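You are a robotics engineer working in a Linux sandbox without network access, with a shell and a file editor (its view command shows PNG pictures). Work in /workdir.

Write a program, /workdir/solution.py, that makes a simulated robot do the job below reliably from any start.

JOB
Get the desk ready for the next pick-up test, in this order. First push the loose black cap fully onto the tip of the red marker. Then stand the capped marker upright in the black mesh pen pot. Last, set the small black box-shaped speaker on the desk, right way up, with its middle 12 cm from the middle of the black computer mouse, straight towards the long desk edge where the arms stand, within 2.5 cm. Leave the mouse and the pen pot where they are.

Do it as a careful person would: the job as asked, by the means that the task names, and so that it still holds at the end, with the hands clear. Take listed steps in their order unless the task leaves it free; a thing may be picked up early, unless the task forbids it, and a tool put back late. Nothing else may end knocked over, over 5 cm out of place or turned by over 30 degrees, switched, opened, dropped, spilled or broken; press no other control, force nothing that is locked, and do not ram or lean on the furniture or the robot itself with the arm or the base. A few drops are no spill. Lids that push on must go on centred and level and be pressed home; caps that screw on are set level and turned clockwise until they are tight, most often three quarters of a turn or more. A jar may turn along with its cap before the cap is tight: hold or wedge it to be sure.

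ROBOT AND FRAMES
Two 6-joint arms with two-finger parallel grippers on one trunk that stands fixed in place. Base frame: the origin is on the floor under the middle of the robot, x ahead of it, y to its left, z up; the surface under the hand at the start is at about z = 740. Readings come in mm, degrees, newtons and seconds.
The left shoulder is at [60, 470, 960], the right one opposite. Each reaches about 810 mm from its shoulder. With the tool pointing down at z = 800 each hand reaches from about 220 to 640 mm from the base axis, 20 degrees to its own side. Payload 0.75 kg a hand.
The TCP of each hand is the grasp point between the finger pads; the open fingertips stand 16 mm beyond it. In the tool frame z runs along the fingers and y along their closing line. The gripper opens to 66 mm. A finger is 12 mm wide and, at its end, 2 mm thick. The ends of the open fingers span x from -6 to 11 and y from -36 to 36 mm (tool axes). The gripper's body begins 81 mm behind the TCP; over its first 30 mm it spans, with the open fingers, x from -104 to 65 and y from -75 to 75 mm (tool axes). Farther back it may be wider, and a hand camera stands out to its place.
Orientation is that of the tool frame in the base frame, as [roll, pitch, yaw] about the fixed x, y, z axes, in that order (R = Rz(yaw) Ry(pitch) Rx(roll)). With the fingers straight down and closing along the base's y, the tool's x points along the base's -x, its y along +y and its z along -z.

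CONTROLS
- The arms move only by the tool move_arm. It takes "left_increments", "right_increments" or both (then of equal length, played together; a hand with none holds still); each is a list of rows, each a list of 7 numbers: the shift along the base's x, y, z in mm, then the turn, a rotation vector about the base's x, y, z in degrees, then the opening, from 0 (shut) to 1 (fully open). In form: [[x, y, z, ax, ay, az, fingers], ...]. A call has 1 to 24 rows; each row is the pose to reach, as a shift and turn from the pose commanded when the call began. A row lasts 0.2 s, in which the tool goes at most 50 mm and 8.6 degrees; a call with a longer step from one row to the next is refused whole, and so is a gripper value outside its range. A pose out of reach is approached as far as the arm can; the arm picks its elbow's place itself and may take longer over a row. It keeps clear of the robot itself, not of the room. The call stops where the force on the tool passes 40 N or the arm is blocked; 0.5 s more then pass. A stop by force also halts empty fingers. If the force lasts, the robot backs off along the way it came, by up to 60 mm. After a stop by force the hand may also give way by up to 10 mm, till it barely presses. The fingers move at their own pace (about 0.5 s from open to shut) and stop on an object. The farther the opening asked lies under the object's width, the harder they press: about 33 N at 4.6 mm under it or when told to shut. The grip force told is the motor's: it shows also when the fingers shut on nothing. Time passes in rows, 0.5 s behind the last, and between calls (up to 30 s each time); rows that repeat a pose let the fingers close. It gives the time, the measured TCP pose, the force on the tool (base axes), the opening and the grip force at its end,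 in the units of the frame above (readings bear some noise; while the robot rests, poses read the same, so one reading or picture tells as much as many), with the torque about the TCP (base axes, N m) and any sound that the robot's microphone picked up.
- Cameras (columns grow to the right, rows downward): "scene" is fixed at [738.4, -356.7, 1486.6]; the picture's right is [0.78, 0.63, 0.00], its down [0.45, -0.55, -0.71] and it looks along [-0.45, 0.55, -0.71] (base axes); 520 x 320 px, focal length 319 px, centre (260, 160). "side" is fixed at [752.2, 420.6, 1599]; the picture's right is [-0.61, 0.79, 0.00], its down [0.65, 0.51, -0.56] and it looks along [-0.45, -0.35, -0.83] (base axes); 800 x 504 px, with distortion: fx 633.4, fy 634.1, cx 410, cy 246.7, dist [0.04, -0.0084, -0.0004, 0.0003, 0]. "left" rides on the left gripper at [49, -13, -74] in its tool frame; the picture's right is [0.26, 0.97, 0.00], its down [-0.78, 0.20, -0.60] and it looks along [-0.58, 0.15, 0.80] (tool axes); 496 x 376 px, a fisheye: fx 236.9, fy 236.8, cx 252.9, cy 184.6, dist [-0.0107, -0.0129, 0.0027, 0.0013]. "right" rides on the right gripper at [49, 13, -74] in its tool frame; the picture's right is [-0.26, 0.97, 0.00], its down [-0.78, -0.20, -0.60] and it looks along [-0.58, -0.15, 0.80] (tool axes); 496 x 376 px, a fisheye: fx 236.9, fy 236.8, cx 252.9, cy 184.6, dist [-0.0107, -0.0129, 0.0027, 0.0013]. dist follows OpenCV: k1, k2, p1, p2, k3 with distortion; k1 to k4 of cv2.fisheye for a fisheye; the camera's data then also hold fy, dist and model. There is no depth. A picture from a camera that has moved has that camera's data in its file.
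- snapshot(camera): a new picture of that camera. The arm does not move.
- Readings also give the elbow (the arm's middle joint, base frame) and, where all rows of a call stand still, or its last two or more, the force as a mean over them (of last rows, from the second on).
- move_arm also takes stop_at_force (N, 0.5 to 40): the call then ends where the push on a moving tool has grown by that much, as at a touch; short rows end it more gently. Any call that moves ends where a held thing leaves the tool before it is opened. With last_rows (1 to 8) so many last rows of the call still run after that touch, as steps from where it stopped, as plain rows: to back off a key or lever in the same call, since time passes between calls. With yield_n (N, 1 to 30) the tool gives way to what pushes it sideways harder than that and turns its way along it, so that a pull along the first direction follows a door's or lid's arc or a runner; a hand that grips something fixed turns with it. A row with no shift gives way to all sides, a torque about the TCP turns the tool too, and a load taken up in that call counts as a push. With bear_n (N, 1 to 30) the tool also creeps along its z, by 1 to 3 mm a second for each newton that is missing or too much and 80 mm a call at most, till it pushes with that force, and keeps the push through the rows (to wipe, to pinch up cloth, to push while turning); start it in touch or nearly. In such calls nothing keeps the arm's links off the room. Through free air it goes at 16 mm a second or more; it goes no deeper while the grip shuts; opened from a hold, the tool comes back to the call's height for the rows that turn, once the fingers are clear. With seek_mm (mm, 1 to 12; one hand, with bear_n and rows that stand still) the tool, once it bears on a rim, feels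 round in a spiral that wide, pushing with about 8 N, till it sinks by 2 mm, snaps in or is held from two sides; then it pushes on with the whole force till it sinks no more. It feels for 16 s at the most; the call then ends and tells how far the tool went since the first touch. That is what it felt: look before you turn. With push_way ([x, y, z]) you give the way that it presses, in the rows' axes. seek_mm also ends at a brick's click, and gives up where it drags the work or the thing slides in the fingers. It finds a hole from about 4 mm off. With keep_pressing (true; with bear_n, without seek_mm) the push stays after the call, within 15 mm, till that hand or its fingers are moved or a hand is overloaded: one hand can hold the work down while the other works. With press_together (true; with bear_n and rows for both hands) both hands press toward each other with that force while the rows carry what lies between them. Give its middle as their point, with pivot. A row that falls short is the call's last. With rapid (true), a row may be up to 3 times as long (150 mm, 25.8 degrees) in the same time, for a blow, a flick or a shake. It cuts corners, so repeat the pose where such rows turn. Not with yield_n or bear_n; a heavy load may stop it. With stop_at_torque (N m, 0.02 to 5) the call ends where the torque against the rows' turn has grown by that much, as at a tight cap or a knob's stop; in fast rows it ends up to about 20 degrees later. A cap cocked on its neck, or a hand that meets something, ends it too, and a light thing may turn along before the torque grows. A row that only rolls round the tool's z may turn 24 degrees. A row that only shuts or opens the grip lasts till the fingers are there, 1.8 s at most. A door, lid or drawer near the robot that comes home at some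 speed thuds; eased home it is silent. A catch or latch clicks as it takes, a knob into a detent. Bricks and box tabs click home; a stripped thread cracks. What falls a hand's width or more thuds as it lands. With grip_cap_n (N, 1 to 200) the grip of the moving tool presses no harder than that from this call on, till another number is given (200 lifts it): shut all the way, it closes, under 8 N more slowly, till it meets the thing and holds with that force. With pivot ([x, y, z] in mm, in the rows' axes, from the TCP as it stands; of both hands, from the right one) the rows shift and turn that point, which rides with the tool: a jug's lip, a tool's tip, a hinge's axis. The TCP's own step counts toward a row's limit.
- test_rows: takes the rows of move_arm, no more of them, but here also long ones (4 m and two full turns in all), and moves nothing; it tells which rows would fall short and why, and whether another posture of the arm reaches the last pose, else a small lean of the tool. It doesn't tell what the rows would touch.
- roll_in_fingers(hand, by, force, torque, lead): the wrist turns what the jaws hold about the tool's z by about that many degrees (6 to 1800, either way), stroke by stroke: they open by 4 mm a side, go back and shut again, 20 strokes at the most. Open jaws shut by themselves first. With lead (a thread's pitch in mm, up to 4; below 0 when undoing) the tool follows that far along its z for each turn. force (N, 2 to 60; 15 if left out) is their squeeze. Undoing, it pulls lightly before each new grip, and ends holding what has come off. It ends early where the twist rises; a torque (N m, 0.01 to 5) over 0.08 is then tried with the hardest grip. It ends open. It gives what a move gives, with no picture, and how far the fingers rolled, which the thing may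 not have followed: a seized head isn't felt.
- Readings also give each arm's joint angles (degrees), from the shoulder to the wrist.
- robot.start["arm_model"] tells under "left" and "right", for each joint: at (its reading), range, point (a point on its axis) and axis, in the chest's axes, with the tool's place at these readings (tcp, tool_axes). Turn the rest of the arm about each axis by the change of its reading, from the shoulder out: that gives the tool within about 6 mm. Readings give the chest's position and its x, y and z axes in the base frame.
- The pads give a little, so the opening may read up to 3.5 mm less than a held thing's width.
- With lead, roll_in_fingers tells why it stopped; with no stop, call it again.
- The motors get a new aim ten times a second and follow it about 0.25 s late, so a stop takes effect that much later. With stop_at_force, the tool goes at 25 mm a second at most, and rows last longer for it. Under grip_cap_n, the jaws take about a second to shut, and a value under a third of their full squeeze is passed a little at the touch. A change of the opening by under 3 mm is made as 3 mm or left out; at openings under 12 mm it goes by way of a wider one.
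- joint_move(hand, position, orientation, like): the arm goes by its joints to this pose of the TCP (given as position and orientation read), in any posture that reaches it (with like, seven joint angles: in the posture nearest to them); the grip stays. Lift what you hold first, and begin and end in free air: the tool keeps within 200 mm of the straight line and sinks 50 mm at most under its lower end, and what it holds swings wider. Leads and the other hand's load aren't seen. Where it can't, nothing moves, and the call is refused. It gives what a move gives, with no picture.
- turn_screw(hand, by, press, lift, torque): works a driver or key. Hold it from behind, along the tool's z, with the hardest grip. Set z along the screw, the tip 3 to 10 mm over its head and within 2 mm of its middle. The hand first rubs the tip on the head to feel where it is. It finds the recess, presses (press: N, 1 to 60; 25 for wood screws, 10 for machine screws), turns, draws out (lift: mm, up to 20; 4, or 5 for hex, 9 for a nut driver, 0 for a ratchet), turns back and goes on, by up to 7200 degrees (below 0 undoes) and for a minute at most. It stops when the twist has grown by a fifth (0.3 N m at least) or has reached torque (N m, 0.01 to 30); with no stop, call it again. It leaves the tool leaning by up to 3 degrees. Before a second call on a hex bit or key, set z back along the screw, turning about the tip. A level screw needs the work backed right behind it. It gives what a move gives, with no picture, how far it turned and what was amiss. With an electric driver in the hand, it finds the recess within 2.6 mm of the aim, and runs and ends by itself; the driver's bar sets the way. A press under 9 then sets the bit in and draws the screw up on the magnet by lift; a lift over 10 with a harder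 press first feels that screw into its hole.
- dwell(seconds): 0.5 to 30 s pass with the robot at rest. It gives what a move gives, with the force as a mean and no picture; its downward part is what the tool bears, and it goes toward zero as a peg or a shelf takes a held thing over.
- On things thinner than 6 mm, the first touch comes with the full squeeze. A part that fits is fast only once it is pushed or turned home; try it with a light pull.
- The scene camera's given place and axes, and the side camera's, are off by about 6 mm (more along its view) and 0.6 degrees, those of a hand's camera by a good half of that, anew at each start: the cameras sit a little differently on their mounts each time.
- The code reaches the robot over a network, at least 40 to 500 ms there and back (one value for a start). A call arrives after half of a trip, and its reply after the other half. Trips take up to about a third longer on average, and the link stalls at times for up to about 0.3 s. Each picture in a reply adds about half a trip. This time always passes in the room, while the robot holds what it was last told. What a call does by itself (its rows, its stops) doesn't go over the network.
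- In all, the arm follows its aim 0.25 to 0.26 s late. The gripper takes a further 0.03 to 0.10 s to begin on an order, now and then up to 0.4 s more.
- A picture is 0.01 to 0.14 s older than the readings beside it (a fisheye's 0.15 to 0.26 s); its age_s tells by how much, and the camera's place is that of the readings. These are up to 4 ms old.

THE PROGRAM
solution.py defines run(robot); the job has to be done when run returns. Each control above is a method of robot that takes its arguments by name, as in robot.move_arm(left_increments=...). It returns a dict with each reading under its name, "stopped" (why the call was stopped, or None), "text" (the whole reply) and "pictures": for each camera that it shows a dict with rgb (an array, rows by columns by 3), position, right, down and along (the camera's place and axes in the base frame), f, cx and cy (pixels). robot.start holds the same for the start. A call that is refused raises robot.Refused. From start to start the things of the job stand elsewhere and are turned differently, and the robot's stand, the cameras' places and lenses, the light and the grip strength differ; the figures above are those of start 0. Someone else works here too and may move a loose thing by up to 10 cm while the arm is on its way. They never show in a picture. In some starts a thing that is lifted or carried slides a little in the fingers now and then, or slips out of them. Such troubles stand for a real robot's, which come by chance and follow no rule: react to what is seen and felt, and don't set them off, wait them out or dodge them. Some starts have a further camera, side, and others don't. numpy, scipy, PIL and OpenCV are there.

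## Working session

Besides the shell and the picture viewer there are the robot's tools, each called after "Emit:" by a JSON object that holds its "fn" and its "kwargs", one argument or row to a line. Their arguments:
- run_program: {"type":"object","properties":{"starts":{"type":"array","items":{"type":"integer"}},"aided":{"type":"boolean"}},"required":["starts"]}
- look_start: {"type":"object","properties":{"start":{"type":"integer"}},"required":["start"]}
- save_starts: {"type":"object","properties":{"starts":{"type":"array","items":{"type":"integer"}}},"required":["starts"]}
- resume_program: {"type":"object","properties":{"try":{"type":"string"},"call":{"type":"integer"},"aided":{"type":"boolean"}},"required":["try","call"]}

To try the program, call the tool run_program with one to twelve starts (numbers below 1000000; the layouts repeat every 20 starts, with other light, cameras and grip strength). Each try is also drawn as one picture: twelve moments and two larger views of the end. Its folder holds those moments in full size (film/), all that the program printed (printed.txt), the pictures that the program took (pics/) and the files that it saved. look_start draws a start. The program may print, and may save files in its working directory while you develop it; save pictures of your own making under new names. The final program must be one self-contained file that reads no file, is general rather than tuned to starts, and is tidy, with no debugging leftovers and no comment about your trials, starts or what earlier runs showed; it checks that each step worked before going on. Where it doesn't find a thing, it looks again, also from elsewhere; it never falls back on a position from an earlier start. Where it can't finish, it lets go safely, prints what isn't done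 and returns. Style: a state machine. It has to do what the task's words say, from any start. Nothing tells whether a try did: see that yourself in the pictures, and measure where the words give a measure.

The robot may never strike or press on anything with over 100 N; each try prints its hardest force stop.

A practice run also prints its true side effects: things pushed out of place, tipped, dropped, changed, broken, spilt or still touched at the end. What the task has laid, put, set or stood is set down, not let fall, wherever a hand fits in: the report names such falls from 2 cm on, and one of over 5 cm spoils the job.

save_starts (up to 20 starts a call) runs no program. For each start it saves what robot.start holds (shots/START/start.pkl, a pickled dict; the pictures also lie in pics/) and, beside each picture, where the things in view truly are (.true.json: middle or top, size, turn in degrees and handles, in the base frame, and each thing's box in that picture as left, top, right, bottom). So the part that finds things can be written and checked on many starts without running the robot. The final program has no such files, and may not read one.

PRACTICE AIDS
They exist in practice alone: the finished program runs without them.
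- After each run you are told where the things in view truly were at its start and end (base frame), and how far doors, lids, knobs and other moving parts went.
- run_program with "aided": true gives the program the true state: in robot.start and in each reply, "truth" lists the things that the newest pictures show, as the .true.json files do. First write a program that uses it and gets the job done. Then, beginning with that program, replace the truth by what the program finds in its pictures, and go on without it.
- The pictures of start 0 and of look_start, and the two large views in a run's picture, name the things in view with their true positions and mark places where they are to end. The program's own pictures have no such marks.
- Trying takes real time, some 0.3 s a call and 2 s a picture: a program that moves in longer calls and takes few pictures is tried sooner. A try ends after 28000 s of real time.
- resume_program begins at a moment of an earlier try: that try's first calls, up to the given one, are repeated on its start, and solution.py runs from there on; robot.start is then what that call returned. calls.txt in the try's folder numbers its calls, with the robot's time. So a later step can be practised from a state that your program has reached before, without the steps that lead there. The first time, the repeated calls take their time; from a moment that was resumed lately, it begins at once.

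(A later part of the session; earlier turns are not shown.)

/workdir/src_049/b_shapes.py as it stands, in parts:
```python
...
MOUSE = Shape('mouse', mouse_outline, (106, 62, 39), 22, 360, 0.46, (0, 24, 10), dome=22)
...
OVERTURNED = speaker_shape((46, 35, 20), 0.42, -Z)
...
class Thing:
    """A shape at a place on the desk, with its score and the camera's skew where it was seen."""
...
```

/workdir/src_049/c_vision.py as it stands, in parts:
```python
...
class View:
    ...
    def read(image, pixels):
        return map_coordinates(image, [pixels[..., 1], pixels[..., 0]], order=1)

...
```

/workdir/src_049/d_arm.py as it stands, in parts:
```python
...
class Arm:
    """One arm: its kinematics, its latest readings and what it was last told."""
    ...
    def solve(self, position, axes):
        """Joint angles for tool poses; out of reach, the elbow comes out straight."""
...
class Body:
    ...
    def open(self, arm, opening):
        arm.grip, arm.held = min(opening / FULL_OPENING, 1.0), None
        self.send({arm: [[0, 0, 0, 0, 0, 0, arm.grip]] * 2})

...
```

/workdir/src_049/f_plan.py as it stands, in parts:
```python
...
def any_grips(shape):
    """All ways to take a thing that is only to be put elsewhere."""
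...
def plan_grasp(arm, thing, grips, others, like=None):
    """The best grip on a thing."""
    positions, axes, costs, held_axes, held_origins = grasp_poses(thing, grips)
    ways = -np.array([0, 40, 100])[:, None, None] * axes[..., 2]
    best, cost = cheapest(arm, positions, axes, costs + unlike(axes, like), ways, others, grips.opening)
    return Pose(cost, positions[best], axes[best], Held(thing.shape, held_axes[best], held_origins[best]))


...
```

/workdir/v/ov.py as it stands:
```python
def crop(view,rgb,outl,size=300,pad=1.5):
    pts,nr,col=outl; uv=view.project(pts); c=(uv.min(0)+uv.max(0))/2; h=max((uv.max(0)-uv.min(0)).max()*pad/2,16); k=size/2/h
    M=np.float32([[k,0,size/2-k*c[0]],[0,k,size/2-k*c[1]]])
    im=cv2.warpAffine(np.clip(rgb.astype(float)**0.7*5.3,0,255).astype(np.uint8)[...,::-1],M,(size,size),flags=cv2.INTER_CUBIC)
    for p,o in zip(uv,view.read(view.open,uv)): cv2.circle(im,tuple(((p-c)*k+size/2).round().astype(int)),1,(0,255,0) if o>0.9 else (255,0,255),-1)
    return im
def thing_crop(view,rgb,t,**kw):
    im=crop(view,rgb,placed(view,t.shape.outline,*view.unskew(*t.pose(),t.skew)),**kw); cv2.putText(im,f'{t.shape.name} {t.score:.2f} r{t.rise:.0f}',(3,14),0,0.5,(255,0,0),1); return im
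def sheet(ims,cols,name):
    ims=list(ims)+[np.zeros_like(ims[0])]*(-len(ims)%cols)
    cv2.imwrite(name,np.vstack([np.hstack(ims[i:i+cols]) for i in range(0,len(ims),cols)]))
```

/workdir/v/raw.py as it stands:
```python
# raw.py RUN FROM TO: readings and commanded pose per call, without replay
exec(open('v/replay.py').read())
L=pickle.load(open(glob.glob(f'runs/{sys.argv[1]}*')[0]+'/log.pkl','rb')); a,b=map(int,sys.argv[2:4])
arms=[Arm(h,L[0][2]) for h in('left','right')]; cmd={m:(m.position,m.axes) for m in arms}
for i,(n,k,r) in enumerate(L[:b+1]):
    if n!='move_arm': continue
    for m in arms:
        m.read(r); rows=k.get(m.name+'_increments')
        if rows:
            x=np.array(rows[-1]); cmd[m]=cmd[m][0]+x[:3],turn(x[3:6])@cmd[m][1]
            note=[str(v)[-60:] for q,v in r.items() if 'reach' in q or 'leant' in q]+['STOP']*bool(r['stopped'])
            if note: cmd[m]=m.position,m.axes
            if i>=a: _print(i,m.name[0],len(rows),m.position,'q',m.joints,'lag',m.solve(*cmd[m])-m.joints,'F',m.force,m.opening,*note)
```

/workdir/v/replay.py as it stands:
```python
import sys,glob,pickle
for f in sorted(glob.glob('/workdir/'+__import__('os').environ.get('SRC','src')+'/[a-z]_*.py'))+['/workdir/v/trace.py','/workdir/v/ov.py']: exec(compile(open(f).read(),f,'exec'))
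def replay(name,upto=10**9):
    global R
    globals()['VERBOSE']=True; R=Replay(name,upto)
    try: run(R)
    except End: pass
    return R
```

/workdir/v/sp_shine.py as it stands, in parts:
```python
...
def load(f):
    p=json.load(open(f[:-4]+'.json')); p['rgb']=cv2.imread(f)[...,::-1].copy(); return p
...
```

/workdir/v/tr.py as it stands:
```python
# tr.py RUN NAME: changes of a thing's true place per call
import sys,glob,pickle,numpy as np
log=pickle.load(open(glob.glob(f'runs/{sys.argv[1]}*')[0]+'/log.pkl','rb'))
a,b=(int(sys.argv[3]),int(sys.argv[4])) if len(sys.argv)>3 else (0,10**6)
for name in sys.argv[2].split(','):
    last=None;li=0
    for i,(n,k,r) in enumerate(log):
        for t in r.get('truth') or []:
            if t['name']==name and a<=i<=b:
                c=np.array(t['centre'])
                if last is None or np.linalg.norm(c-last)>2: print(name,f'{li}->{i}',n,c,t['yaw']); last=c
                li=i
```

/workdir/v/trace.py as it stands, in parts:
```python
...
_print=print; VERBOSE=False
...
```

Emit:
{"fn": "run_program", "kwargs": {
  "starts": [97,100,107,108,110,111,112,113,114,116,117,118],
  "aided": true
}}

```text
start 97: the program ran to its end; ended at 582 s after 264 calls; force stops 0; side effects: speaker tipped; speaker was dropped, not set down; small speaker was let fall 10 cm into its place; picture: runs/049_start97/film.png
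truly, at the start (base frame, mm): red marker middle [413.0, -50.0, 746.0], turned -90.0 degrees; pen pot middle [284.0, 133.0, 789.0], turned -39.0 degrees; small speaker middle [640.0, 74.0, 750.0], turned -74.0 degrees; desk top [595.0, -400.0, 740.0], turned -90.0 degrees; computer mouse middle [615.0, -205.0, 760.0], turned -89.0 degrees; mouse mat middle [520.0, 270.0, 742.0], turned -87.0 degrees; red marker cap middle [500.0, -70.0, 765.0], turned -90.0 degrees
truly, at the end (base frame, mm): red marker middle [273.0, 113.0, 807.0], turned -116.0 degrees; pen pot middle [284.0, 133.0, 789.0], turned -39.0 degrees; small speaker middle [634.0, -14.0, 750.0], turned -66.0 degrees; desk top [595.0, -400.0, 740.0], turned -90.0 degrees; computer mouse middle [615.0, -205.0, 760.0], turned -89.0 degrees; red marker cap middle [268.0, 104.0, 856.0], turned -155.0 degrees; mouse mat middle [520.0, 270.0, 742.0], turned -87.0 degrees; small usb plug middle [592.0, -412.0, 772.0], turned -2.0 degrees; board usb socket middle [591.0, -449.0, 772.0], slid to 0.0 (shut 0.0, open 0.0); wide tape strip middle [551.0, -576.0, 740.0], turned -90.0 degrees; plain tape flag middle [578.0, -602.0, 781.0], turned -107.0 degrees; green circuit board middle [626.0, -493.0, 769.0], turned -92.0 degrees; round power plug middle [645.0, -434.0, 774.0], turned -2.0 degrees; second board lead middle [629.0, -574.0, 812.0]; wired breadboard middle [526.0, -644.0, 744.0], turned -70.0 degrees; first board lead middle [640.0, -557.0, 801.0]
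truly, parts that move: main mouse button turns from 0 (shut) to 2 (open) degrees: -0 at the start, -0 to -0 on the way, -0 at the end; scroll wheel turns from 0 (shut) to 360 (open) degrees: -0 at the start, -0 to -0 on the way, -0 at the end; menu mouse button turns from 0 (shut) to 2 (open) degrees: -0 at the start, -0 to -0 on the way, -0 at the end; back arrow key slides from 0 (shut) to 2 (open) mm: -0 at the start, -0 to -0 on the way, -0 at the end; second alt key slides from 0 (shut) to 2 (open) mm: -0 at the start, -0 to -0 on the way, -0 at the end; down arrow key slides from 0 (shut) to 2 (open) mm: -0 at the start, -0 to -0 on the way, -0 at the end; space key slides from 0 (shut) to 2 (open) mm: -0 at the start, -0 to -0 on the way, -0 at the end; second ctrl key slides from 0 (shut) to 2 (open) mm: -0 at the start, -0 to -0 on the way, -0 at the end
pass_on: the speaker has slipped out of the left hand
turn_speaker: the hand cannot get at the speaker
turn_speaker: the hand cannot get at the speaker
turn_speaker: the hand cannot get at the speaker
turn_speaker: the hand cannot get at the speaker
turn_speaker: the hand cannot get at the speaker
turn_speaker: the hand cannot get at the speaker
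turn_speaker: the hand cannot get at the speaker
turn_speaker: the hand cannot get at the speaker
turn_speaker: the hand cannot get at the speaker
turn_speaker: the hand cannot get at the speaker
turn_speaker: the hand cannot get at the speaker
turn_speaker: the hand cannot get at the speaker
turn_speaker: the hand cannot get at the speaker
Not done: setting the speaker down before the mouse
265 calls, picks ['marker', 'cap', 'speaker'] pecks 2

start 100: the program ran to its end; ended at 391 s after 226 calls; force stops 0; side effects: none; picture: runs/049_start100/film.png
truly, at the start (base frame, mm): red marker middle [463.0, 50.0, 746.0], turned -90.0 degrees; pen pot middle [360.0, 299.0, 789.0], turned -23.0 degrees; small speaker middle [591.0, 209.0, 750.0], turned 121.0 degrees; desk top [645.0, -300.0, 740.0], turned -90.0 degrees; computer mouse middle [556.0, -43.0, 760.0], turned -89.0 degrees; red marker cap middle [550.0, 30.0, 765.0], turned -90.0 degrees; main mouse button middle [582.0, -30.0, 763.0], turned to -0.0 degrees (shut 0.0, open 2.0); menu mouse button middle [586.0, -55.0, 762.0], turned to -0.0 degrees (shut 0.0, open 2.0); scroll wheel middle [587.0, -42.0, 761.0], turned to -0.0 degrees (shut 0.0, open 360.0); mouse mat middle [570.0, 370.0, 742.0], turned -87.0 degrees
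truly, at the end (base frame, mm): red marker middle [355.0, 277.0, 807.0], turned -103.0 degrees; pen pot middle [360.0, 299.0, 789.0], turned -23.0 degrees; small speaker middle [437.0, -42.0, 750.0], turned 131.0 degrees; desk top [645.0, -300.0, 740.0], turned -90.0 degrees; computer mouse middle [556.0, -43.0, 760.0], turned -89.0 degrees; red marker cap middle [352.0, 267.0, 856.0], turned -136.0 degrees; menu mouse button middle [586.0, -55.0, 762.0], turned to -0.0 degrees (shut 0.0, open 2.0); mouse mat middle [570.0, 370.0, 742.0], turned -87.0 degrees; small usb plug middle [642.0, -312.0, 772.0], turned -2.0 degrees; scroll wheel middle [587.0, -42.0, 761.0], turned to -0.0 degrees (shut 0.0, open 360.0); main mouse button middle [582.0, -30.0, 763.0], turned to -0.0 degrees (shut 0.0, open 2.0); board usb socket middle [641.0, -349.0, 772.0], slid to 0.0 (shut 0.0, open 0.0); eighth lead plug middle [669.0, -400.0, 785.0], turned -92.0 degrees; seventh lead plug middle [676.0, -388.0, 785.0], turned -92.0 degrees; first signal lead middle [584.0, -520.0, 779.0]; round power plug middle [695.0, -334.0, 774.0], turned -2.0 degrees
truly, parts that move: main mouse button turns from 0 (shut) to 2 (open) degrees: -0 at the start, -0 to -0 on the way, -0 at the end; menu mouse button turns from 0 (shut) to 2 (open) degrees: -0 at the start, -0 to -0 on the way, -0 at the end; scroll wheel turns from 0 (shut) to 360 (open) degrees: -0 at the start, -0 to -0 on the way, -0 at the end; board usb socket slides from 0 (shut) to 0 (open) mm: 0 at the start, 0 to 0 on the way, 0 at the end; space key slides from 0 (shut) to 2 (open) mm: -0 at the start, -0 to -0 on the way, -0 at the end; alt key slides from 0 (shut) to 2 (open) mm: -0 at the start, -0 to -0 on the way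, -0 at the end; menu key slides from 0 (shut) to 2 (open) mm: -0 at the start, -0 to -0 on the way, -0 at the end; board power socket slides from 0 (shut) to 0 (open) mm: 0 at the start, 0 to 0 on the way, 0 at the end
The desk is ready.
227 calls, picks ['marker', 'cap', 'speaker'] pecks 2

start 107: the program ran to its end; ended at 381 s after 232 calls; force stops 0; side effects: none; picture: runs/049_start107/film.png
truly, at the start (base frame, mm): red marker middle [413.0, 0.0, 746.0], turned -90.0 degrees; pen pot middle [355.0, 294.0, 789.0], turned 42.0 degrees; small speaker middle [521.0, 143.0, 750.0], turned 22.0 degrees; desk top [595.0, -350.0, 740.0], turned -90.0 degrees; computer mouse middle [452.0, -123.0, 760.0], turned -89.0 degrees; main mouse button middle [478.0, -110.0, 763.0], turned to -0.0 degrees (shut 0.0, open 2.0); menu mouse button middle [482.0, -135.0, 762.0], turned to -0.0 degrees (shut 0.0, open 2.0); scroll wheel middle [483.0, -122.0, 761.0], turned to -0.0 degrees (shut 0.0, open 360.0); mouse mat middle [520.0, 320.0, 742.0], turned -87.0 degrees; red marker cap middle [500.0, -20.0, 765.0], turned -90.0 degrees; small usb plug middle [592.0, -362.0, 772.0], turned -2.0 degrees
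truly, at the end (base frame, mm): red marker middle [374.0, 308.0, 807.0], turned 32.0 degrees; pen pot middle [355.0, 294.0, 789.0], turned 42.0 degrees; small speaker middle [329.0, -125.0, 750.0], turned -66.0 degrees; desk top [595.0, -350.0, 740.0], turned -90.0 degrees; computer mouse middle [452.0, -123.0, 760.0], turned -89.0 degrees; red marker cap middle [382.0, 314.0, 856.0], turned 9.0 degrees; menu mouse button middle [482.0, -135.0, 762.0], turned to -0.0 degrees (shut 0.0, open 2.0); scroll wheel middle [483.0, -122.0, 761.0], turned to -0.0 degrees (shut 0.0, open 360.0); main mouse button middle [478.0, -110.0, 763.0], turned to -0.0 degrees (shut 0.0, open 2.0); mouse mat middle [520.0, 320.0, 742.0], turned -87.0 degrees; small usb plug middle [592.0, -362.0, 772.0], turned -2.0 degrees; board usb socket middle [591.0, -399.0, 772.0], slid to 0.0 (shut 0.0, open 0.0); round power plug middle [645.0, -384.0, 774.0], turned -2.0 degrees; seventh lead plug middle [626.0, -438.0, 785.0], turned -92.0 degrees; eighth lead plug middle [619.0, -450.0, 785.0], turned -92.0 degrees; usb cable middle [665.0, -235.0, 747.0]
truly, parts that move: main mouse button turns from 0 (shut) to 2 (open) degrees: -0 at the start, -0 to -0 on the way, -0 at the end; menu mouse button turns from 0 (shut) to 2 (open) degrees: -0 at the start, -0 to -0 on the way, -0 at the end; scroll wheel turns from 0 (shut) to 360 (open) degrees: -0 at the start, -0 to -0 on the way, -0 at the end; board usb socket slides from 0 (shut) to 0 (open) mm: 0 at the start, 0 to 0 on the way, 0 at the end; space key slides from 0 (shut) to 2 (open) mm: -0 at the start, -0 to -0 on the way, -0 at the end; alt key slides from 0 (shut) to 2 (open) mm: -0 at the start, -0 to -0 on the way, -0 at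 the end; menu key slides from 0 (shut) to 2 (open) mm: -0 at the start, -0 to -0 on the way, -0 at the end; board power socket slides from 0 (shut) to 0 (open) mm: 0 at the start, 0 to 0 on the way, 0 at the end
The desk is ready.
233 calls, picks ['marker', 'cap', 'speaker'] pecks 1

start 108: the program ran to its end; ended at 434 s after 227 calls; force stops 0; side effects: none; picture: runs/049_start108/film.png
truly, at the start (base frame, mm): red marker middle [463.0, 0.0, 746.0], turned -90.0 degrees; pen pot middle [333.0, 244.0, 789.0], turned 53.0 degrees; small speaker middle [600.0, 151.0, 750.0], turned 114.0 degrees; desk top [645.0, -350.0, 740.0], turned -90.0 degrees; computer mouse middle [503.0, -149.0, 760.0], turned -89.0 degrees; mouse mat middle [570.0, 320.0, 742.0], turned -87.0 degrees; main mouse button middle [529.0, -136.0, 763.0], turned to -0.0 degrees (shut 0.0, open 2.0); red marker cap middle [550.0, -20.0, 765.0], turned -90.0 degrees; scroll wheel middle [534.0, -148.0, 761.0], turned to -0.0 degrees (shut 0.0, open 360.0); menu mouse button middle [533.0, -161.0, 762.0], turned to -0.0 degrees (shut 0.0, open 2.0)
truly, at the end (base frame, mm): red marker middle [328.0, 222.0, 807.0], turned -104.0 degrees; pen pot middle [333.0, 244.0, 789.0], turned 53.0 degrees; small speaker middle [379.0, -156.0, 750.0], turned 134.0 degrees; desk top [645.0, -350.0, 740.0], turned -90.0 degrees; computer mouse middle [503.0, -149.0, 760.0], turned -89.0 degrees; red marker cap middle [326.0, 212.0, 856.0], turned -166.0 degrees; menu mouse button middle [533.0, -161.0, 762.0], turned to -0.0 degrees (shut 0.0, open 2.0); main mouse button middle [529.0, -136.0, 763.0], turned to -0.0 degrees (shut 0.0, open 2.0); scroll wheel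 middle [534.0, -148.0, 761.0], turned to -0.0 degrees (shut 0.0, open 360.0); mouse mat middle [570.0, 320.0, 742.0], turned -87.0 degrees; small usb plug middle [642.0, -362.0, 772.0], turned -2.0 degrees
truly, parts that move: main mouse button turns from 0 (shut) to 2 (open) degrees: -0 at the start, -0 to -0 on the way, -0 at the end; scroll wheel turns from 0 (shut) to 360 (open) degrees: -0 at the start, -0 to -0 on the way, -0 at the end; menu mouse button turns from 0 (shut) to 2 (open) degrees: -0 at the start, -0 to -0 on the way, -0 at the end; back arrow key slides from 0 (shut) to 2 (open) mm: -0 at the start, -0 to -0 on the way, -0 at the end; second alt key slides from 0 (shut) to 2 (open) mm: -0 at the start, -0 to -0 on the way, -0 at the end; down arrow key slides from 0 (shut) to 2 (open) mm: -0 at the start, -0 to -0 on the way, -0 at the end; second ctrl key slides from 0 (shut) to 2 (open) mm: -0 at the start, -0 to -0 on the way, -0 at the end; space key slides from 0 (shut) to 2 (open) mm: -0 at the start, -0 to -0 on the way, -0 at the end
The desk is ready.
228 calls, picks ['marker', 'cap', 'speaker'] pecks 2

start 110: the program ran to its end; ended at 393 s after 219 calls; force stops 0; side effects: none; picture: runs/049_start110/film.png
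truly, at the start (base frame, mm): red marker middle [413.0, -50.0, 746.0], turned -90.0 degrees; pen pot middle [330.0, 43.0, 789.0], turned -43.0 degrees; small speaker middle [571.0, 5.0, 750.0], turned -35.0 degrees; desk top [595.0, -400.0, 740.0], turned -90.0 degrees; computer mouse middle [429.0, -190.0, 760.0], turned -89.0 degrees; main mouse button middle [455.0, -177.0, 763.0], turned to -0.0 degrees (shut 0.0, open 2.0); scroll wheel middle [460.0, -189.0, 761.0], turned to -0.0 degrees (shut 0.0, open 360.0); menu mouse button middle [459.0, -202.0, 762.0], turned to -0.0 degrees (shut 0.0, open 2.0); red marker cap middle [500.0, -70.0, 765.0], turned -90.0 degrees
truly, at the end (base frame, mm): red marker middle [324.0, 31.0, 807.0], turned -110.0 degrees; pen pot middle [330.0, 43.0, 789.0], turned -43.0 degrees; small speaker middle [303.0, -180.0, 750.0], turned -172.0 degrees; desk top [595.0, -400.0, 740.0], turned -90.0 degrees; computer mouse middle [429.0, -190.0, 760.0], turned -89.0 degrees; red marker cap middle [324.0, 31.0, 857.0], turned -145.0 degrees; menu mouse button middle [459.0, -202.0, 762.0], turned to -0.0 degrees (shut 0.0, open 2.0); main mouse button middle [455.0, -177.0, 763.0], turned to -0.0 degrees (shut 0.0, open 2.0); scroll wheel middle [460.0, -189.0, 761.0], turned to -0.0 degrees (shut 0.0, open 360.0); mouse mat middle [520.0, 270.0, 742.0], turned -87.0 degrees; small usb plug middle [592.0, -412.0, 772.0], turned -2.0 degrees; usb cable middle [665.0, -285.0, 747.0]; round power plug middle [645.0, -434.0, 774.0], turned -2.0 degrees; board power socket middle [645.0, -450.0, 774.0], slid to 0.0 (shut 0.0, open 0.0)
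truly, parts that move: main mouse button turns from 0 (shut) to 2 (open) degrees: -0 at the start, -0 to -0 on the way, -0 at the end; scroll wheel turns from 0 (shut) to 360 (open) degrees: -0 at the start, -0 to -0 on the way, -0 at the end; menu mouse button turns from 0 (shut) to 2 (open) degrees: -0 at the start, -0 to -0 on the way, -0 at the end; space key slides from 0 (shut) to 2 (open) mm: -0 at the start, -0 to -0 on the way, -0 at the end; alt key slides from 0 (shut) to 2 (open) mm: -0 at the start, -0 to -0 on the way, -0 at the end; menu key slides from 0 (shut) to 2 (open) mm: -0 at the start, -0 to -0 on the way, -0 at the end; board usb socket slides from 0 (shut) to 0 (open) mm: 0 at the start, 0 to 0 on the way, 0 at the end; fn key slides from 0 (shut) to 2 (open) mm: -0 at the start, -0 to -0 on the way, -0 at the end
The desk is ready.
220 calls, picks ['marker', 'cap', 'speaker'] pecks 2

start 111: the program ran to its end; ended at 376 s after 226 calls; force stops 0; side effects: none; picture: runs/049_start111/film.png
truly, at the start (base frame, mm): red marker middle [413.0, 0.0, 746.0], turned -90.0 degrees; pen pot middle [310.0, 211.0, 789.0], turned -20.0 degrees; small speaker middle [463.0, 53.0, 750.0], turned -14.0 degrees; desk top [595.0, -350.0, 740.0], turned -90.0 degrees; computer mouse middle [423.0, -187.0, 760.0], turned -89.0 degrees; main mouse button middle [449.0, -174.0, 763.0], turned to -0.0 degrees (shut 0.0, open 2.0); scroll wheel middle [454.0, -186.0, 761.0], turned to -0.0 degrees (shut 0.0, open 360.0); menu mouse button middle [453.0, -199.0, 762.0], turned to -0.0 degrees (shut 0.0, open 2.0); red marker cap middle [500.0, -20.0, 765.0], turned -90.0 degrees
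truly, at the end (base frame, mm): red marker middle [332.0, 219.0, 807.0], turned 19.0 degrees; pen pot middle [310.0, 211.0, 789.0], turned -20.0 degrees; small speaker middle [303.0, -179.0, 750.0], turned -168.0 degrees; desk top [595.0, -350.0, 740.0], turned -90.0 degrees; computer mouse middle [423.0, -187.0, 760.0], turned -89.0 degrees; red marker cap middle [341.0, 222.0, 856.0], turned -6.0 degrees; menu mouse button middle [453.0, -199.0, 762.0], turned to -0.0 degrees (shut 0.0, open 2.0); main mouse button middle [449.0, -174.0, 763.0], turned to -0.0 degrees (shut 0.0, open 2.0); scroll wheel middle [454.0, -186.0, 761.0], turned to -0.0 degrees (shut 0.0, open 360.0); mouse mat middle [520.0, 320.0, 742.0], turned -87.0 degrees; small usb plug middle [592.0, -362.0, 772.0], turned -2.0 degrees; board usb socket middle [591.0, -399.0, 772.0], slid to 0.0 (shut 0.0, open 0.0); round power plug middle [645.0, -384.0, 774.0], turned -2.0 degrees; seventh lead plug middle [626.0, -438.0, 785.0], turned -92.0 degrees; eighth lead plug middle [619.0, -450.0, 785.0], turned -92.0 degrees; usb cable middle [665.0, -235.0, 747.0]
truly, parts that move: main mouse button turns from 0 (shut) to 2 (open) degrees: -0 at the start, -0 to -0 on the way, -0 at the end; scroll wheel turns from 0 (shut) to 360 (open) degrees: -0 at the start, -0 to -0 on the way, -0 at the end; menu mouse button turns from 0 (shut) to 2 (open) degrees: -0 at the start, -0 to -0 on the way, -0 at the end; back arrow key slides from 0 (shut) to 2 (open) mm: -0 at the start, -0 to -0 on the way, -0 at the end; second alt key slides from 0 (shut) to 2 (open) mm: -0 at the start, -0 to -0 on the way, -0 at the end; down arrow key slides from 0 (shut) to 2 (open) mm: -0 at the start, -0 to -0 on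 the way, -0 at the end; space key slides from 0 (shut) to 2 (open) mm: -0 at the start, -0 to -0 on the way, -0 at the end; second ctrl key slides from 0 (shut) to 2 (open) mm: -0 at the start, -0 to -0 on the way, -0 at the end
The desk is ready.
227 calls, picks ['marker', 'cap', 'speaker'] pecks 6

start 112: the program ran to its end; ended at 360 s after 230 calls; force stops 0; side effects: none; picture: runs/049_start112/film.png
truly, at the start (base frame, mm): red marker middle [413.0, -50.0, 746.0], turned -90.0 degrees; pen pot middle [320.0, 239.0, 789.0], turned 173.0 degrees; small speaker middle [554.0, 105.0, 750.0], turned -147.0 degrees; desk top [595.0, -400.0, 740.0], turned -90.0 degrees; computer mouse middle [604.0, -84.0, 760.0], turned -89.0 degrees; red marker cap middle [500.0, -70.0, 765.0], turned -90.0 degrees
truly, at the end (base frame, mm): red marker middle [339.0, 249.0, 807.0], turned 26.0 degrees; pen pot middle [320.0, 239.0, 789.0], turned 173.0 degrees; small speaker middle [475.0, -77.0, 750.0], turned -157.0 degrees; desk top [595.0, -400.0, 740.0], turned -90.0 degrees; computer mouse middle [604.0, -84.0, 760.0], turned -89.0 degrees; red marker cap middle [350.0, 254.0, 855.0], turned 4.0 degrees; mouse mat middle [520.0, 270.0, 742.0], turned -87.0 degrees; small usb plug middle [592.0, -412.0, 772.0], turned -2.0 degrees; board usb socket middle [591.0, -449.0, 772.0], slid to 0.0 (shut 0.0, open 0.0); menu mouse button middle [634.0, -96.0, 762.0], turned to -0.0 degrees (shut 0.0, open 2.0); scroll wheel middle [635.0, -83.0, 761.0], turned to -0.0 degrees (shut 0.0, open 360.0); main mouse button middle [630.0, -71.0, 763.0], turned to -0.0 degrees (shut 0.0, open 2.0); usb cable middle [665.0, -285.0, 747.0];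 round power plug middle [645.0, -434.0, 774.0], turned -2.0 degrees; board power socket middle [645.0, -450.0, 774.0], slid to 0.0 (shut 0.0, open 0.0)
truly, parts that move: main mouse button turns from 0 (shut) to 2 (open) degrees: -0 at the start, -0 to -0 on the way, -0 at the end; scroll wheel turns from 0 (shut) to 360 (open) degrees: -0 at the start, -0 to -0 on the way, -0 at the end; menu mouse button turns from 0 (shut) to 2 (open) degrees: -0 at the start, -0 to -0 on the way, -0 at the end; back arrow key slides from 0 (shut) to 2 (open) mm: -0 at the start, -0 to -0 on the way, -0 at the end; second alt key slides from 0 (shut) to 2 (open) mm: -0 at the start, -0 to -0 on the way, -0 at the end; down arrow key slides from 0 (shut) to 2 (open) mm: -0 at the start, -0 to -0 on the way, -0 at the end; second ctrl key slides from 0 (shut) to 2 (open) mm: -0 at the start, -0 to -0 on the way, -0 at the end; board usb socket slides from 0 (shut) to 0 (open) mm: 0 at the start, 0 to 0 on the way, 0 at the end
The desk is ready.
231 calls, picks ['marker', 'cap', 'speaker'] pecks 1

start 113: the program ran to its end; ended at 501 s after 269 calls; force stops 0; side effects: none; picture: runs/049_start113/film.png
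truly, at the start (base frame, mm): red marker middle [463.0, 50.0, 746.0], turned -90.0 degrees; pen pot middle [452.0, 180.0, 789.0], turned -35.0 degrees; small speaker middle [674.0, 130.0, 750.0], turned -29.0 degrees; desk top [645.0, -300.0, 740.0], turned -90.0 degrees; computer mouse middle [665.0, -48.0, 760.0], turned -89.0 degrees; red marker cap middle [550.0, 30.0, 765.0], turned -90.0 degrees
truly, at the end (base frame, mm): red marker middle [449.0, 167.0, 807.0], turned 171.0 degrees; pen pot middle [452.0, 180.0, 789.0], turned -35.0 degrees; small speaker middle [544.0, -52.0, 750.0], turned -47.0 degrees; desk top [645.0, -300.0, 740.0], turned -90.0 degrees; computer mouse middle [665.0, -48.0, 760.0], turned -89.0 degrees; red marker cap middle [449.0, 167.0, 857.0], turned -168.0 degrees; mouse mat middle [570.0, 370.0, 742.0], turned -87.0 degrees; small usb plug middle [642.0, -312.0, 772.0], turned -2.0 degrees; board usb socket middle [641.0, -349.0, 772.0], slid to 0.0 (shut 0.0, open 0.0); eighth lead plug middle [669.0, -400.0, 785.0], turned -92.0 degrees; seventh lead plug middle [676.0, -388.0, 785.0], turned -92.0 degrees; round power plug middle [695.0, -334.0, 774.0], turned -2.0 degrees; green circuit board middle [676.0, -393.0, 769.0], turned -92.0 degrees; first signal lead middle [584.0, -520.0, 779.0]; first lead plug middle [556.0, -526.0, 756.0], turned -70.0 degrees; wide tape strip middle [601.0, -476.0, 740.0], turned -90.0 degrees
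truly, parts that move: main mouse button turns from 0 (shut) to 2 (open) degrees: -0 at the start, -0 to -0 on the way, -0 at the end; scroll wheel turns from 0 (shut) to 360 (open) degrees: -0 at the start, -0 to -0 on the way, -0 at the end; menu mouse button turns from 0 (shut) to 2 (open) degrees: -0 at the start, -0 to -0 on the way, -0 at the end; board usb socket slides from 0 (shut) to 0 (open) mm: 0 at the start, 0 to 0 on the way, 0 at the end; back arrow key slides from 0 (shut) to 2 (open) mm: -0 at the start, -0 to -0 on the way, -0 at the end; down arrow key slides from 0 (shut) to 2 (open) mm: -0 at the start, -0 to -0 on the way, -0 at the end; second alt key slides from 0 (shut) to 2 (open) mm: -0 at the start, -0 to -0 on the way, -0 at the end; second ctrl key slides from 0 (shut) to 2 (open) mm: -0 at the start, -0 to -0 on the way, -0 at the end
fetch_parts: the fingers have not closed properly on the marker
The desk is ready.
270 calls, picks ['marker', 'marker', 'cap', 'speaker'] pecks 1

start 114: the program ran to its end; ended at 540 s after 283 calls; force stops 0; side effects: none; picture: runs/049_start114/film.png
truly, at the start (base frame, mm): red marker middle [413.0, -50.0, 746.0], turned -90.0 degrees; pen pot middle [297.0, 88.0, 789.0], turned -51.0 degrees; small speaker middle [490.0, 101.0, 750.0], turned -113.0 degrees; desk top [595.0, -400.0, 740.0], turned -90.0 degrees; computer mouse middle [476.0, -202.0, 760.0], turned -89.0 degrees; red marker cap middle [500.0, -70.0, 765.0], turned -90.0 degrees; main mouse button middle [502.0, -189.0, 763.0], turned to -0.0 degrees (shut 0.0, open 2.0); scroll wheel middle [507.0, -201.0, 761.0], turned to -0.0 degrees (shut 0.0, open 360.0); menu mouse button middle [506.0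, -214.0, 762.0], turned to -0.0 degrees (shut 0.0, open 2.0); mouse mat middle [520.0, 270.0, 742.0], turned -87.0 degrees
truly, at the end (base frame, mm): red marker middle [320.0, 92.0, 807.0], turned 7.0 degrees; pen pot middle [297.0, 88.0, 789.0], turned -51.0 degrees; small speaker middle [354.0, -206.0, 750.0], turned 131.0 degrees; desk top [595.0, -400.0, 740.0], turned -90.0 degrees; computer mouse middle [476.0, -202.0, 760.0], turned -89.0 degrees; red marker cap middle [330.0, 93.0, 856.0], turned -12.0 degrees; menu mouse button middle [506.0, -214.0, 762.0], turned to -0.0 degrees (shut 0.0, open 2.0); main mouse button middle [502.0, -189.0, 763.0], turned to -0.0 degrees (shut 0.0, open 2.0); scroll wheel middle [507.0, -201.0, 761.0], turned to -0.0 degrees (shut 0.0, open 360.0); mouse mat middle [520.0, 270.0, 742.0], turned -87.0 degrees; small usb plug middle [592.0, -412.0, 772.0], turned -2.0 degrees; usb cable middle [665.0, -285.0, 747.0]; round power plug middle [645.0, -434.0, 774.0], turned -2.0 degrees; board power socket middle [645.0, -450.0, 774.0], slid to 0.0 (shut 0.0, open 0.0); seventh lead plug middle [626.0, -488.0, 785.0], turned -92.0 degrees; eighth lead plug middle [619.0, -500.0, 785.0], turned -92.0 degrees
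truly, parts that move: main mouse button turns from 0 (shut) to 2 (open) degrees: -0 at the start, -0 to -0 on the way, -0 at the end; scroll wheel turns from 0 (shut) to 360 (open) degrees: -0 at the start, -0 to -0 on the way, -0 at the end; menu mouse button turns from 0 (shut) to 2 (open) degrees: -0 at the start, -0 to -0 on the way, -0 at the end; back arrow key slides from 0 (shut) to 2 (open) mm: -0 at the start, -0 to -0 on the way, -0 at the end; second alt key slides from 0 (shut) to 2 (open) mm: -0 at the start, -0 to -0 on the way, -0 at the end; space key slides from 0 (shut) to 2 (open) mm: -0 at the start, -0 to -0 on the way, -0 at the end; second ctrl key slides from 0 (shut) to 2 (open) mm: -0 at the start, -0 to -0 on the way, -0 at the end; down arrow key slides from 0 (shut) to 2 (open) mm: -0 at the start, -0 to -0 on the way, -0 at the end
The desk is ready.
284 calls, picks ['marker', 'cap', 'speaker', 'speaker'] pecks 2

start 116: the program ran to its end; ended at 610 s after 369 calls; force stops 0; side effects: none; picture: runs/049_start116/film.png
truly, at the start (base frame, mm): red marker middle [463.0, 0.0, 746.0], turned -90.0 degrees; pen pot middle [398.0, 265.0, 789.0], turned 84.0 degrees; small speaker middle [451.0, 61.0, 750.0], turned 46.0 degrees; desk top [645.0, -350.0, 740.0], turned -90.0 degrees; computer mouse middle [679.0, -37.0, 760.0], turned -89.0 degrees; red marker cap middle [550.0, -20.0, 765.0], turned -90.0 degrees
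truly, at the end (base frame, mm): red marker middle [390.0, 243.0, 807.0], turned -109.0 degrees; pen pot middle [398.0, 265.0, 789.0], turned 84.0 degrees; small speaker middle [557.0, -38.0, 750.0], turned 60.0 degrees; desk top [645.0, -350.0, 740.0], turned -90.0 degrees; computer mouse middle [679.0, -37.0, 760.0], turned -89.0 degrees; red marker cap middle [388.0, 234.0, 856.0], turned -120.0 degrees; mouse mat middle [570.0, 320.0, 742.0], turned -87.0 degrees; small usb plug middle [642.0, -362.0, 772.0], turned -2.0 degrees; board usb socket middle [641.0, -399.0, 772.0], slid to 0.0 (shut 0.0, open 0.0)
truly, parts that move: main mouse button turns from 0 (shut) to 2 (open) degrees: -0 at the start, -0 to -0 on the way, -0 at the end; menu mouse button turns from 0 (shut) to 2 (open) degrees: -0 at the start, -0 to -0 on the way, -0 at the end; scroll wheel turns from 0 (shut) to 360 (open) degrees: -0 at the start, -0 to -0 on the way, -0 at the end; board usb socket slides from 0 (shut) to 0 (open) mm: 0 at the start, 0 to 0 on the way, 0 at the end; second alt key slides from 0 (shut) to 2 (open) mm: -0 at the start, -0 to -0 on the way, -0 at the end; second ctrl key slides from 0 (shut) to 2 (open) mm: -0 at the start, -0 to -0 on the way, -0 at the end; space key slides from 0 (shut) to 2 (open) mm: -0 at the start, -0 to -0 on the way, -0 at the end; board power socket slides from 0 (shut) to 0 (open) mm: 0 at the start, 0 to 0 on the way, 0 at the end
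fetch_parts: moved meanwhile: marker
cap_marker: the left hand does not get to its place
The desk is ready.
370 calls, picks ['marker', 'cap', 'speaker'] pecks 5

start 117: the program ran to its end; ended at 500 s after 294 calls; force stops 0; side effects: none; picture: runs/049_start117/film.png
truly, at the start (base frame, mm): red marker middle [413.0, -50.0, 746.0], turned -90.0 degrees; pen pot middle [284.0, 133.0, 789.0], turned -39.0 degrees; small speaker middle [640.0, 74.0, 750.0], turned -74.0 degrees; desk top [595.0, -400.0, 740.0], turned -90.0 degrees; computer mouse middle [615.0, -206.0, 760.0], turned -89.0 degrees; red marker cap middle [500.0, -70.0, 765.0], turned -90.0 degrees; mouse mat middle [520.0, 270.0, 742.0], turned -87.0 degrees
truly, at the end (base frame, mm): red marker middle [307.0, 137.0, 807.0], turned -165.0 degrees; pen pot middle [284.0, 133.0, 789.0], turned -39.0 degrees; small speaker middle [499.0, -206.0, 750.0], turned -39.0 degrees; desk top [595.0, -400.0, 740.0], turned -90.0 degrees; computer mouse middle [615.0, -206.0, 760.0], turned -89.0 degrees; red marker cap middle [316.0, 141.0, 856.0], turned -16.0 degrees; mouse mat middle [520.0, 270.0, 742.0], turned -87.0 degrees; small usb plug middle [592.0, -412.0, 772.0], turned -2.0 degrees; main mouse button middle [641.0, -192.0, 763.0], turned to -0.0 degrees (shut 0.0, open 2.0); menu mouse button middle [645.0, -217.0, 762.0], turned to -0.0 degrees (shut 0.0, open 2.0); scroll wheel middle [646.0, -204.0, 761.0], turned to -0.0 degrees (shut 0.0, open 360.0); usb cable middle [665.0, -285.0, 747.0]; round power plug middle [645.0, -434.0, 774.0], turned -2.0 degrees; board power socket middle [645.0, -450.0, 774.0], slid to 0.0 (shut 0.0, open 0.0);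 seventh lead plug middle [626.0, -489.0, 785.0], turned -92.0 degrees
truly, parts that move: main mouse button turns from 0 (shut) to 2 (open) degrees: -0 at the start, -0 to -0 on the way, -0 at the end; scroll wheel turns from 0 (shut) to 360 (open) degrees: -0 at the start, -0 to -0 on the way, -0 at the end; menu mouse button turns from 0 (shut) to 2 (open) degrees: -0 at the start, -0 to -0 on the way, -0 at the end; back arrow key slides from 0 (shut) to 2 (open) mm: -0 at the start, -0 to -0 on the way, -0 at the end; second alt key slides from 0 (shut) to 2 (open) mm: -0 at the start, -0 to -0 on the way, -0 at the end; down arrow key slides from 0 (shut) to 2 (open) mm: -0 at the start, -0 to -0 on the way, -0 at the end; space key slides from 0 (shut) to 2 (open) mm: -0 at the start, -0 to -0 on the way, -0 at the end; second ctrl key slides from 0 (shut) to 2 (open) mm: -0 at the start, -0 to -0 on the way, -0 at the end
The desk is ready.
295 calls, picks ['marker', 'cap', 'speaker', 'speaker'] pecks 1

start 118: the program ran to its end; ended at 482 s after 266 calls; force stops 0; side effects: none; picture: runs/049_start118/film.png
truly, at the start (base frame, mm): red marker middle [413.0, -50.0, 746.0], turned -90.0 degrees; pen pot middle [405.0, 29.0, 789.0], turned -83.0 degrees; small speaker middle [632.0, 80.0, 750.0], turned 54.0 degrees; desk top [595.0, -400.0, 740.0], turned -90.0 degrees; computer mouse middle [467.0, -124.0, 760.0], turned -89.0 degrees; red marker cap middle [500.0, -70.0, 765.0], turned -90.0 degrees; main mouse button middle [493.0, -111.0, 763.0], turned to -0.0 degrees (shut 0.0, open 2.0); mouse mat middle [520.0, 270.0, 742.0], turned -87.0 degrees; scroll wheel middle [498.0, -123.0, 761.0], turned to -0.0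 degrees (shut 0.0, open 360.0); menu mouse button middle [497.0, -136.0, 762.0], turned to -0.0 degrees (shut 0.0, open 2.0)
truly, at the end (base frame, mm): red marker middle [467.0, 61.0, 807.0], turned -125.0 degrees; pen pot middle [482.0, 80.0, 789.0], turned -82.0 degrees; small speaker middle [347.0, -124.0, 750.0], turned -6.0 degrees; desk top [595.0, -400.0, 740.0], turned -90.0 degrees; computer mouse middle [467.0, -124.0, 760.0], turned -89.0 degrees; red marker cap middle [461.0, 55.0, 857.0], turned -107.0 degrees; menu mouse button middle [497.0, -136.0, 762.0], turned to -0.0 degrees (shut 0.0, open 2.0); scroll wheel middle [498.0, -123.0, 761.0], turned to -0.0 degrees (shut 0.0, open 360.0); main mouse button middle [493.0, -111.0, 763.0], turned to -0.0 degrees (shut 0.0, open 2.0); mouse mat middle [520.0, 270.0, 742.0], turned -87.0 degrees; small usb plug middle [592.0, -412.0, 772.0], turned -2.0 degrees; board usb socket middle [591.0, -449.0, 772.0], slid to 0.0 (shut 0.0, open 0.0); usb cable middle [665.0, -285.0, 747.0]; round power plug middle [645.0, -434.0, 774.0], turned -2.0 degrees; board power socket middle [645.0, -450.0, 774.0], slid to 0.0 (shut 0.0, open 0.0); seventh lead plug middle [626.0, -488.0, 785.0], turned -92.0 degrees
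truly, parts that move: main mouse button turns from 0 (shut) to 2 (open) degrees: -0 at the start, -0 to -0 on the way, -0 at the end; scroll wheel turns from 0 (shut) to 360 (open) degrees: -0 at the start, -0 to -0 on the way, -0 at the end; menu mouse button turns from 0 (shut) to 2 (open) degrees: -0 at the start, -0 to -0 on the way, -0 at the end; board usb socket slides from 0 (shut) to 0 (open) mm: 0 at the start, 0 to 0 on the way, 0 at the end; space key slides from 0 (shut) to 2 (open) mm: -0 at the start, -0 to -0 on the way, -0 at the end; board power socket slides from 0 (shut) to 0 (open) mm: 0 at the start, 0 to 0 on the way, 0 at the end; down arrow key slides from 0 (shut) to 2 (open) mm: -0 at the start, -0 to -0 on the way, -0 at the end; forward arrow key slides from 0 (shut) to 2 (open) mm: -0 at the start, -0 to -0 on the way, -0 at the end
fetch_parts: moved meanwhile: pot
The desk is ready.
267 calls, picks ['marker', 'cap', 'speaker'] pecks 1
```

```bash
cd /workdir && grep -n "take speaker" -A22 runs/049_start97/trace.txt | cut -c1-190 | head -40; python3 v/tr.py 049_start97 'small speaker' 0 270 | cut -c1-100; python3 v/raw.py 049_start97 175 206 | cut -c1-170
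```

```text
53:[160 311s] == take speaker left 14.5 (-10, 5, -24, 20, -35, -43) ['right']
54-[165 325s]    seen mou 1.98 e5 | pot 0.92 e3 | spe 1.73 e4
55-[170 339s]    seen mou 1.38 e5 | pot 0.51 e5 | spe 1.81 e5
56-[170 339s]    close spe [642.  76.] h107 s0.77 e[2. 2.] z0 skew [ 1.7 -2.3 -3. ]
57-[175 350s]    seen mou 1.39 e4 | pot 0.49 e4 | spe 1.77 e5
58-[175 350s]    close spe [642.  77.] h106 s0.73 e[2. 3.] z1 skew [ 1.8 -1.6 -3. ]
59-[183 378s]    touch 2.8 [-4.3, 3.4, 8.9]
60-[185 382s]    shut left 34.5 24.3
61-[186 385s] == pass_on
62-[190 385s]    seen mou 1.39 e4 | pot 0.49 e5
63-[191 394s]    STOPPED stopped in row 7 (left hand): the held thing left the tool; the commanded pose is now the measured one
64-!! pass_on: the speaker has slipped out of the left hand
65-[191 394s] == recover
66-[191 394s] == survey
67-[195 394s]    seen mou 1.93 e3 | pot 0.41 e5
68-[201 410s]    seen mou 1.98 e5 | pot 0.92 e3
69-[206 421s]    facing OVERTURNED 295 true -66.0 180
70-[206 421s]    seen mou 1.95 e4 | pot 0.92 e2 | spe 2.36 e4
71-[206 421s]    red_in True
72-[206 421s] == pass_on
73-[206 421s] == survey
74-[210 421s]    facing OVERTURNED 295 true -66.0 180
75-[210 421s]    seen mou 1.92 e3 | pot 0.93 e2 | spe 2.31 e3
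--
78:[210 421s] == take speaker left inf (-48,) []
79-!! turn_speaker: the hand cannot get at the speaker
80-[210 421s] == recover
81-[210 421s] == survey
82-[214 421s]    facing OVERTURNED 295 true -66.0 180
83-[214 421s]    seen mou 1.93 e4 | pot 0.92 e2 | spe 2.30 e4
84-[214 421s]    red_in True
85-[214 421s] == turn_speaker
86:[214 421s] == take speaker left inf (-48,) []
87-!! turn_speaker: the hand cannot get at the speaker
88-[214 421s] == recover
89-[214 421s] == survey
90-[218 421s]    facing OVERTURNED 295 true -66.0 180
91-[218 421s]    seen mou 1.92 e4 | pot 0.92 e3 | spe 2.33 e4
92-[218 421s]    red_in True
93-[218 421s] == turn_speaker
small speaker 0->0 start [640.  74. 750.] -74.0
small speaker 184->185 move_arm [642.  72. 750.] -66.0
small speaker 185->186 move_arm [637.  78. 750.] -66.0
small speaker 190->191 move_arm [632. -15. 751.] -65.0
small speaker 191->192 snapshot [634. -14. 750.] -66.0
176 l 17 [627.9  90.4 774.8] q [-29.6  59.4  58.7 -35.9  24.8  55.6] lag [-0.3  0.  -0.1  1.9 -1.  -1.7] F [-3.6, 1.8, 3.9] 66.0
177 l 2 [630.9  91.6 777.8] q [-29.2  59.4  58.2 -37.6  25.4  57.8] lag [ 0.  -0.1 -0.9  2.3 -0.5 -2.2] F [-17.6, 7.7, 5.0] 66.0
178 l 9 [638.2  83.2 771.6] q [-29.7  62.8  52.1 -32.3  27.5  51.9] lag [-0.4  0.3 -0.6  2.  -0.8 -2. ] F [1.3, -0.6, 3.0] 66.0
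179 l 2 [638.4  80.7 772.3] q [-30.   62.8  52.3 -32.4  26.6  51.6] lag [-0.4  0.3 -0.7  2.1 -1.1 -2. ] F [1.9, -0.9, 3.6] 66.0
180 l 5 [639.8  81.9 769.5] q [-29.6  63.6  51.3 -33.4  27.5  52.6] lag [-0.4  0.5 -0.6  1.8 -1.3 -1.6] F [-12.7, 6.9, 5.9] 66.0
181 l 9 [639.4  80.2 765.7] q [-29.7  63.9  51.6 -35.1  26.4  54.5] lag [-0.5  0.6 -1.2  3.1 -0.8 -3.2] F [-4.3, 3.9, 5.6] 66.0
182 l 9 [640.7  80.2 763.7] q [-29.7  64.4  51.1 -34.8  26.2  53.9] lag [-0.5  0.7 -0.9  2.9 -0.9 -2.4] F [-7.4, 3.4, 7.5] 66.0
183 l 9 [641.4  78.2 763.1] q [-29.9  64.7  50.9 -35.1  25.6  53.6] lag [-0.4  0.9 -0.9  2.9 -0.5 -1.7] F [-4.3, 3.4, 8.9] 66.0
184 l 5 [641.1  79.  765.4] q [-29.7  64.6  50.1 -33.9  27.3  53. ] lag [-0.2 -0.4  0.5  2.4 -1.2 -2.1] F [-3.3, 1.9, 4.0] 66.0
185 l 6 [641.4  79.7 764.6] q [-29.8  64.7  50.  -33.   27.2  52.4] lag [-0.2 -0.4  0.5  1.5 -1.2 -1.5] F [4.4, -1.8, 4.3] 34.5
186 l 13 [636.1  84.7 765.4] q [-29.7  63.5  51.2 -30.6  29.   50. ] lag [-0.3 -1.5  0.3  2.  -1.3 -2. ] F [19.1, -10.2, -5.8] 34.5
191 l 24 [651.9  65.9 876.9] q [-30.6  54.9  50.2 -28.4  29.4  46.6] lag [0. 0. 0. 0. 0. 0.] F [0.5, -0.6, -0.2] 0.0 STOP
196 l 24 [555.2  80.4 913.3] q [-34.   39.3  65.3 -18.9  45.4  31.2] lag [ 0.1 -0.7  1.6 -0.4 -0.4  0.6] F [12.9, -8.4, -0.6] 65.8
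197 l 14 [ 331.2  238.4 1016.8] q [-40.9  -0.5  98.9   0.8  80.9  -0.1] lag [ 0.2 -0.6  3.2 -0.7 -2.3 -0. ] F [11.6, -7.6, 1.5] 65.8
202 r 9 [ 326.  -237.7  992.5] q [ 41.    0.7 102.1   0.3  78.    0.3] lag [ 0.5  0.7 -0.5 -0.8 -0.6  0.8] F [-6.9, -8.3, -3.1] 65.6
```

```bash
cd /workdir && cat > /tmp/r.py <<'E'
exec(open('v/replay.py').read())
L=pickle.load(open('runs/049_start97/log.pkl','rb'))
arms=[Arm(h,L[0][2]) for h in('left','right')]
_print(arms[0].shoulder,arms[0].upper,arms[0].fore,arms[0].hand)
mouse=Thing(MOUSE,np.array([615,-205,740.]),0)
def reach(grips,shape):
    out=[]
    for x in (620,640,660,680,700):
        row=[]
        for y in (-14,40,100):
            n=0
            for h in range(0,180,15):
                t=Thing(shape,np.array([x,y,740.]),h)
                n+=np.isfinite(min(plan_grasp(a,t,grips,[]).cost for a in arms))
            row.append(n)
        out.append((x,row))
    return [(x,[int(v) for v in r]) for x,r in out]
g=any_grips(OVERTURNED)
_print('now',reach(g,OVERTURNED))
_print('-48',reach(replace(g,pitches=g.pitches+(-48,)),OVERTURNED))
_print('-54',reach(replace(g,pitches=g.pitches+(-48,-54)),OVERTURNED))
_print('tw30',reach(replace(g,twists=(0,-15,15,-30,30)),OVERTURNED))
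_print('roll20',reach(replace(g,rolls=(0,-7,7,-15,15,-22,22)),OVERTURNED))
_print('all',reach(replace(g,pitches=g.pitches+(-48,),twists=(0,-15,15,-28,28),rolls=(0,-7,7,-15,15)),OVERTURNED))
t=Thing(OVERTURNED,np.array([634,-14,740.]),-66)
for a in arms:
  for gg in (g,replace(g,pitches=g.pitches+(-48,),twists=(0,-15,15,-28,28),rolls=(0,-7,7,-15,15))):
    p=plan_grasp(a,t,gg,[mouse]); _print(a.name,p.cost,a.solve(p.position,p.axes))
E
python3 /tmp/r.py
```

```text
[ 60.  470.  959.9] 305.83542960226174 300.0079998933362 199.7177508385271
now [(620, [0, 12, 12]), (640, [0, 0, 12]), (660, [0, 0, 12]), (680, [0, 0, 0]), (700, [0, 0, 0])]
-48 [(620, [8, 12, 12]), (640, [0, 6, 12]), (660, [0, 0, 12]), (680, [0, 0, 0]), (700, [0, 0, 0])]
-54 [(620, [10, 12, 12]), (640, [0, 12, 12]), (660, [0, 0, 12]), (680, [0, 0, 10]), (700, [0, 0, 0])]
tw30 [(620, [0, 12, 12]), (640, [0, 0, 12]), (660, [0, 0, 12]), (680, [0, 0, 0]), (700, [0, 0, 0])]
roll20 [(620, [12, 12, 12]), (640, [0, 12, 12]), (660, [0, 0, 12]), (680, [0, 0, 0]), (700, [0, 0, 0])]
all [(620, [12, 12, 12]), (640, [0, 12, 12]), (660, [0, 0, 12]), (680, [0, 0, 12]), (700, [0, 0, 0])]
left inf [ -41.2   79.    11.3    4.2   98.8 -154.9]
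left inf [ -41.2   79.    11.3    4.2   98.8 -154.9]
right inf [ 35.9  79.   11.3   9.8  87.6 -78.3]
right inf [ 35.9  79.   11.3   9.8  87.6 -78.3]
```

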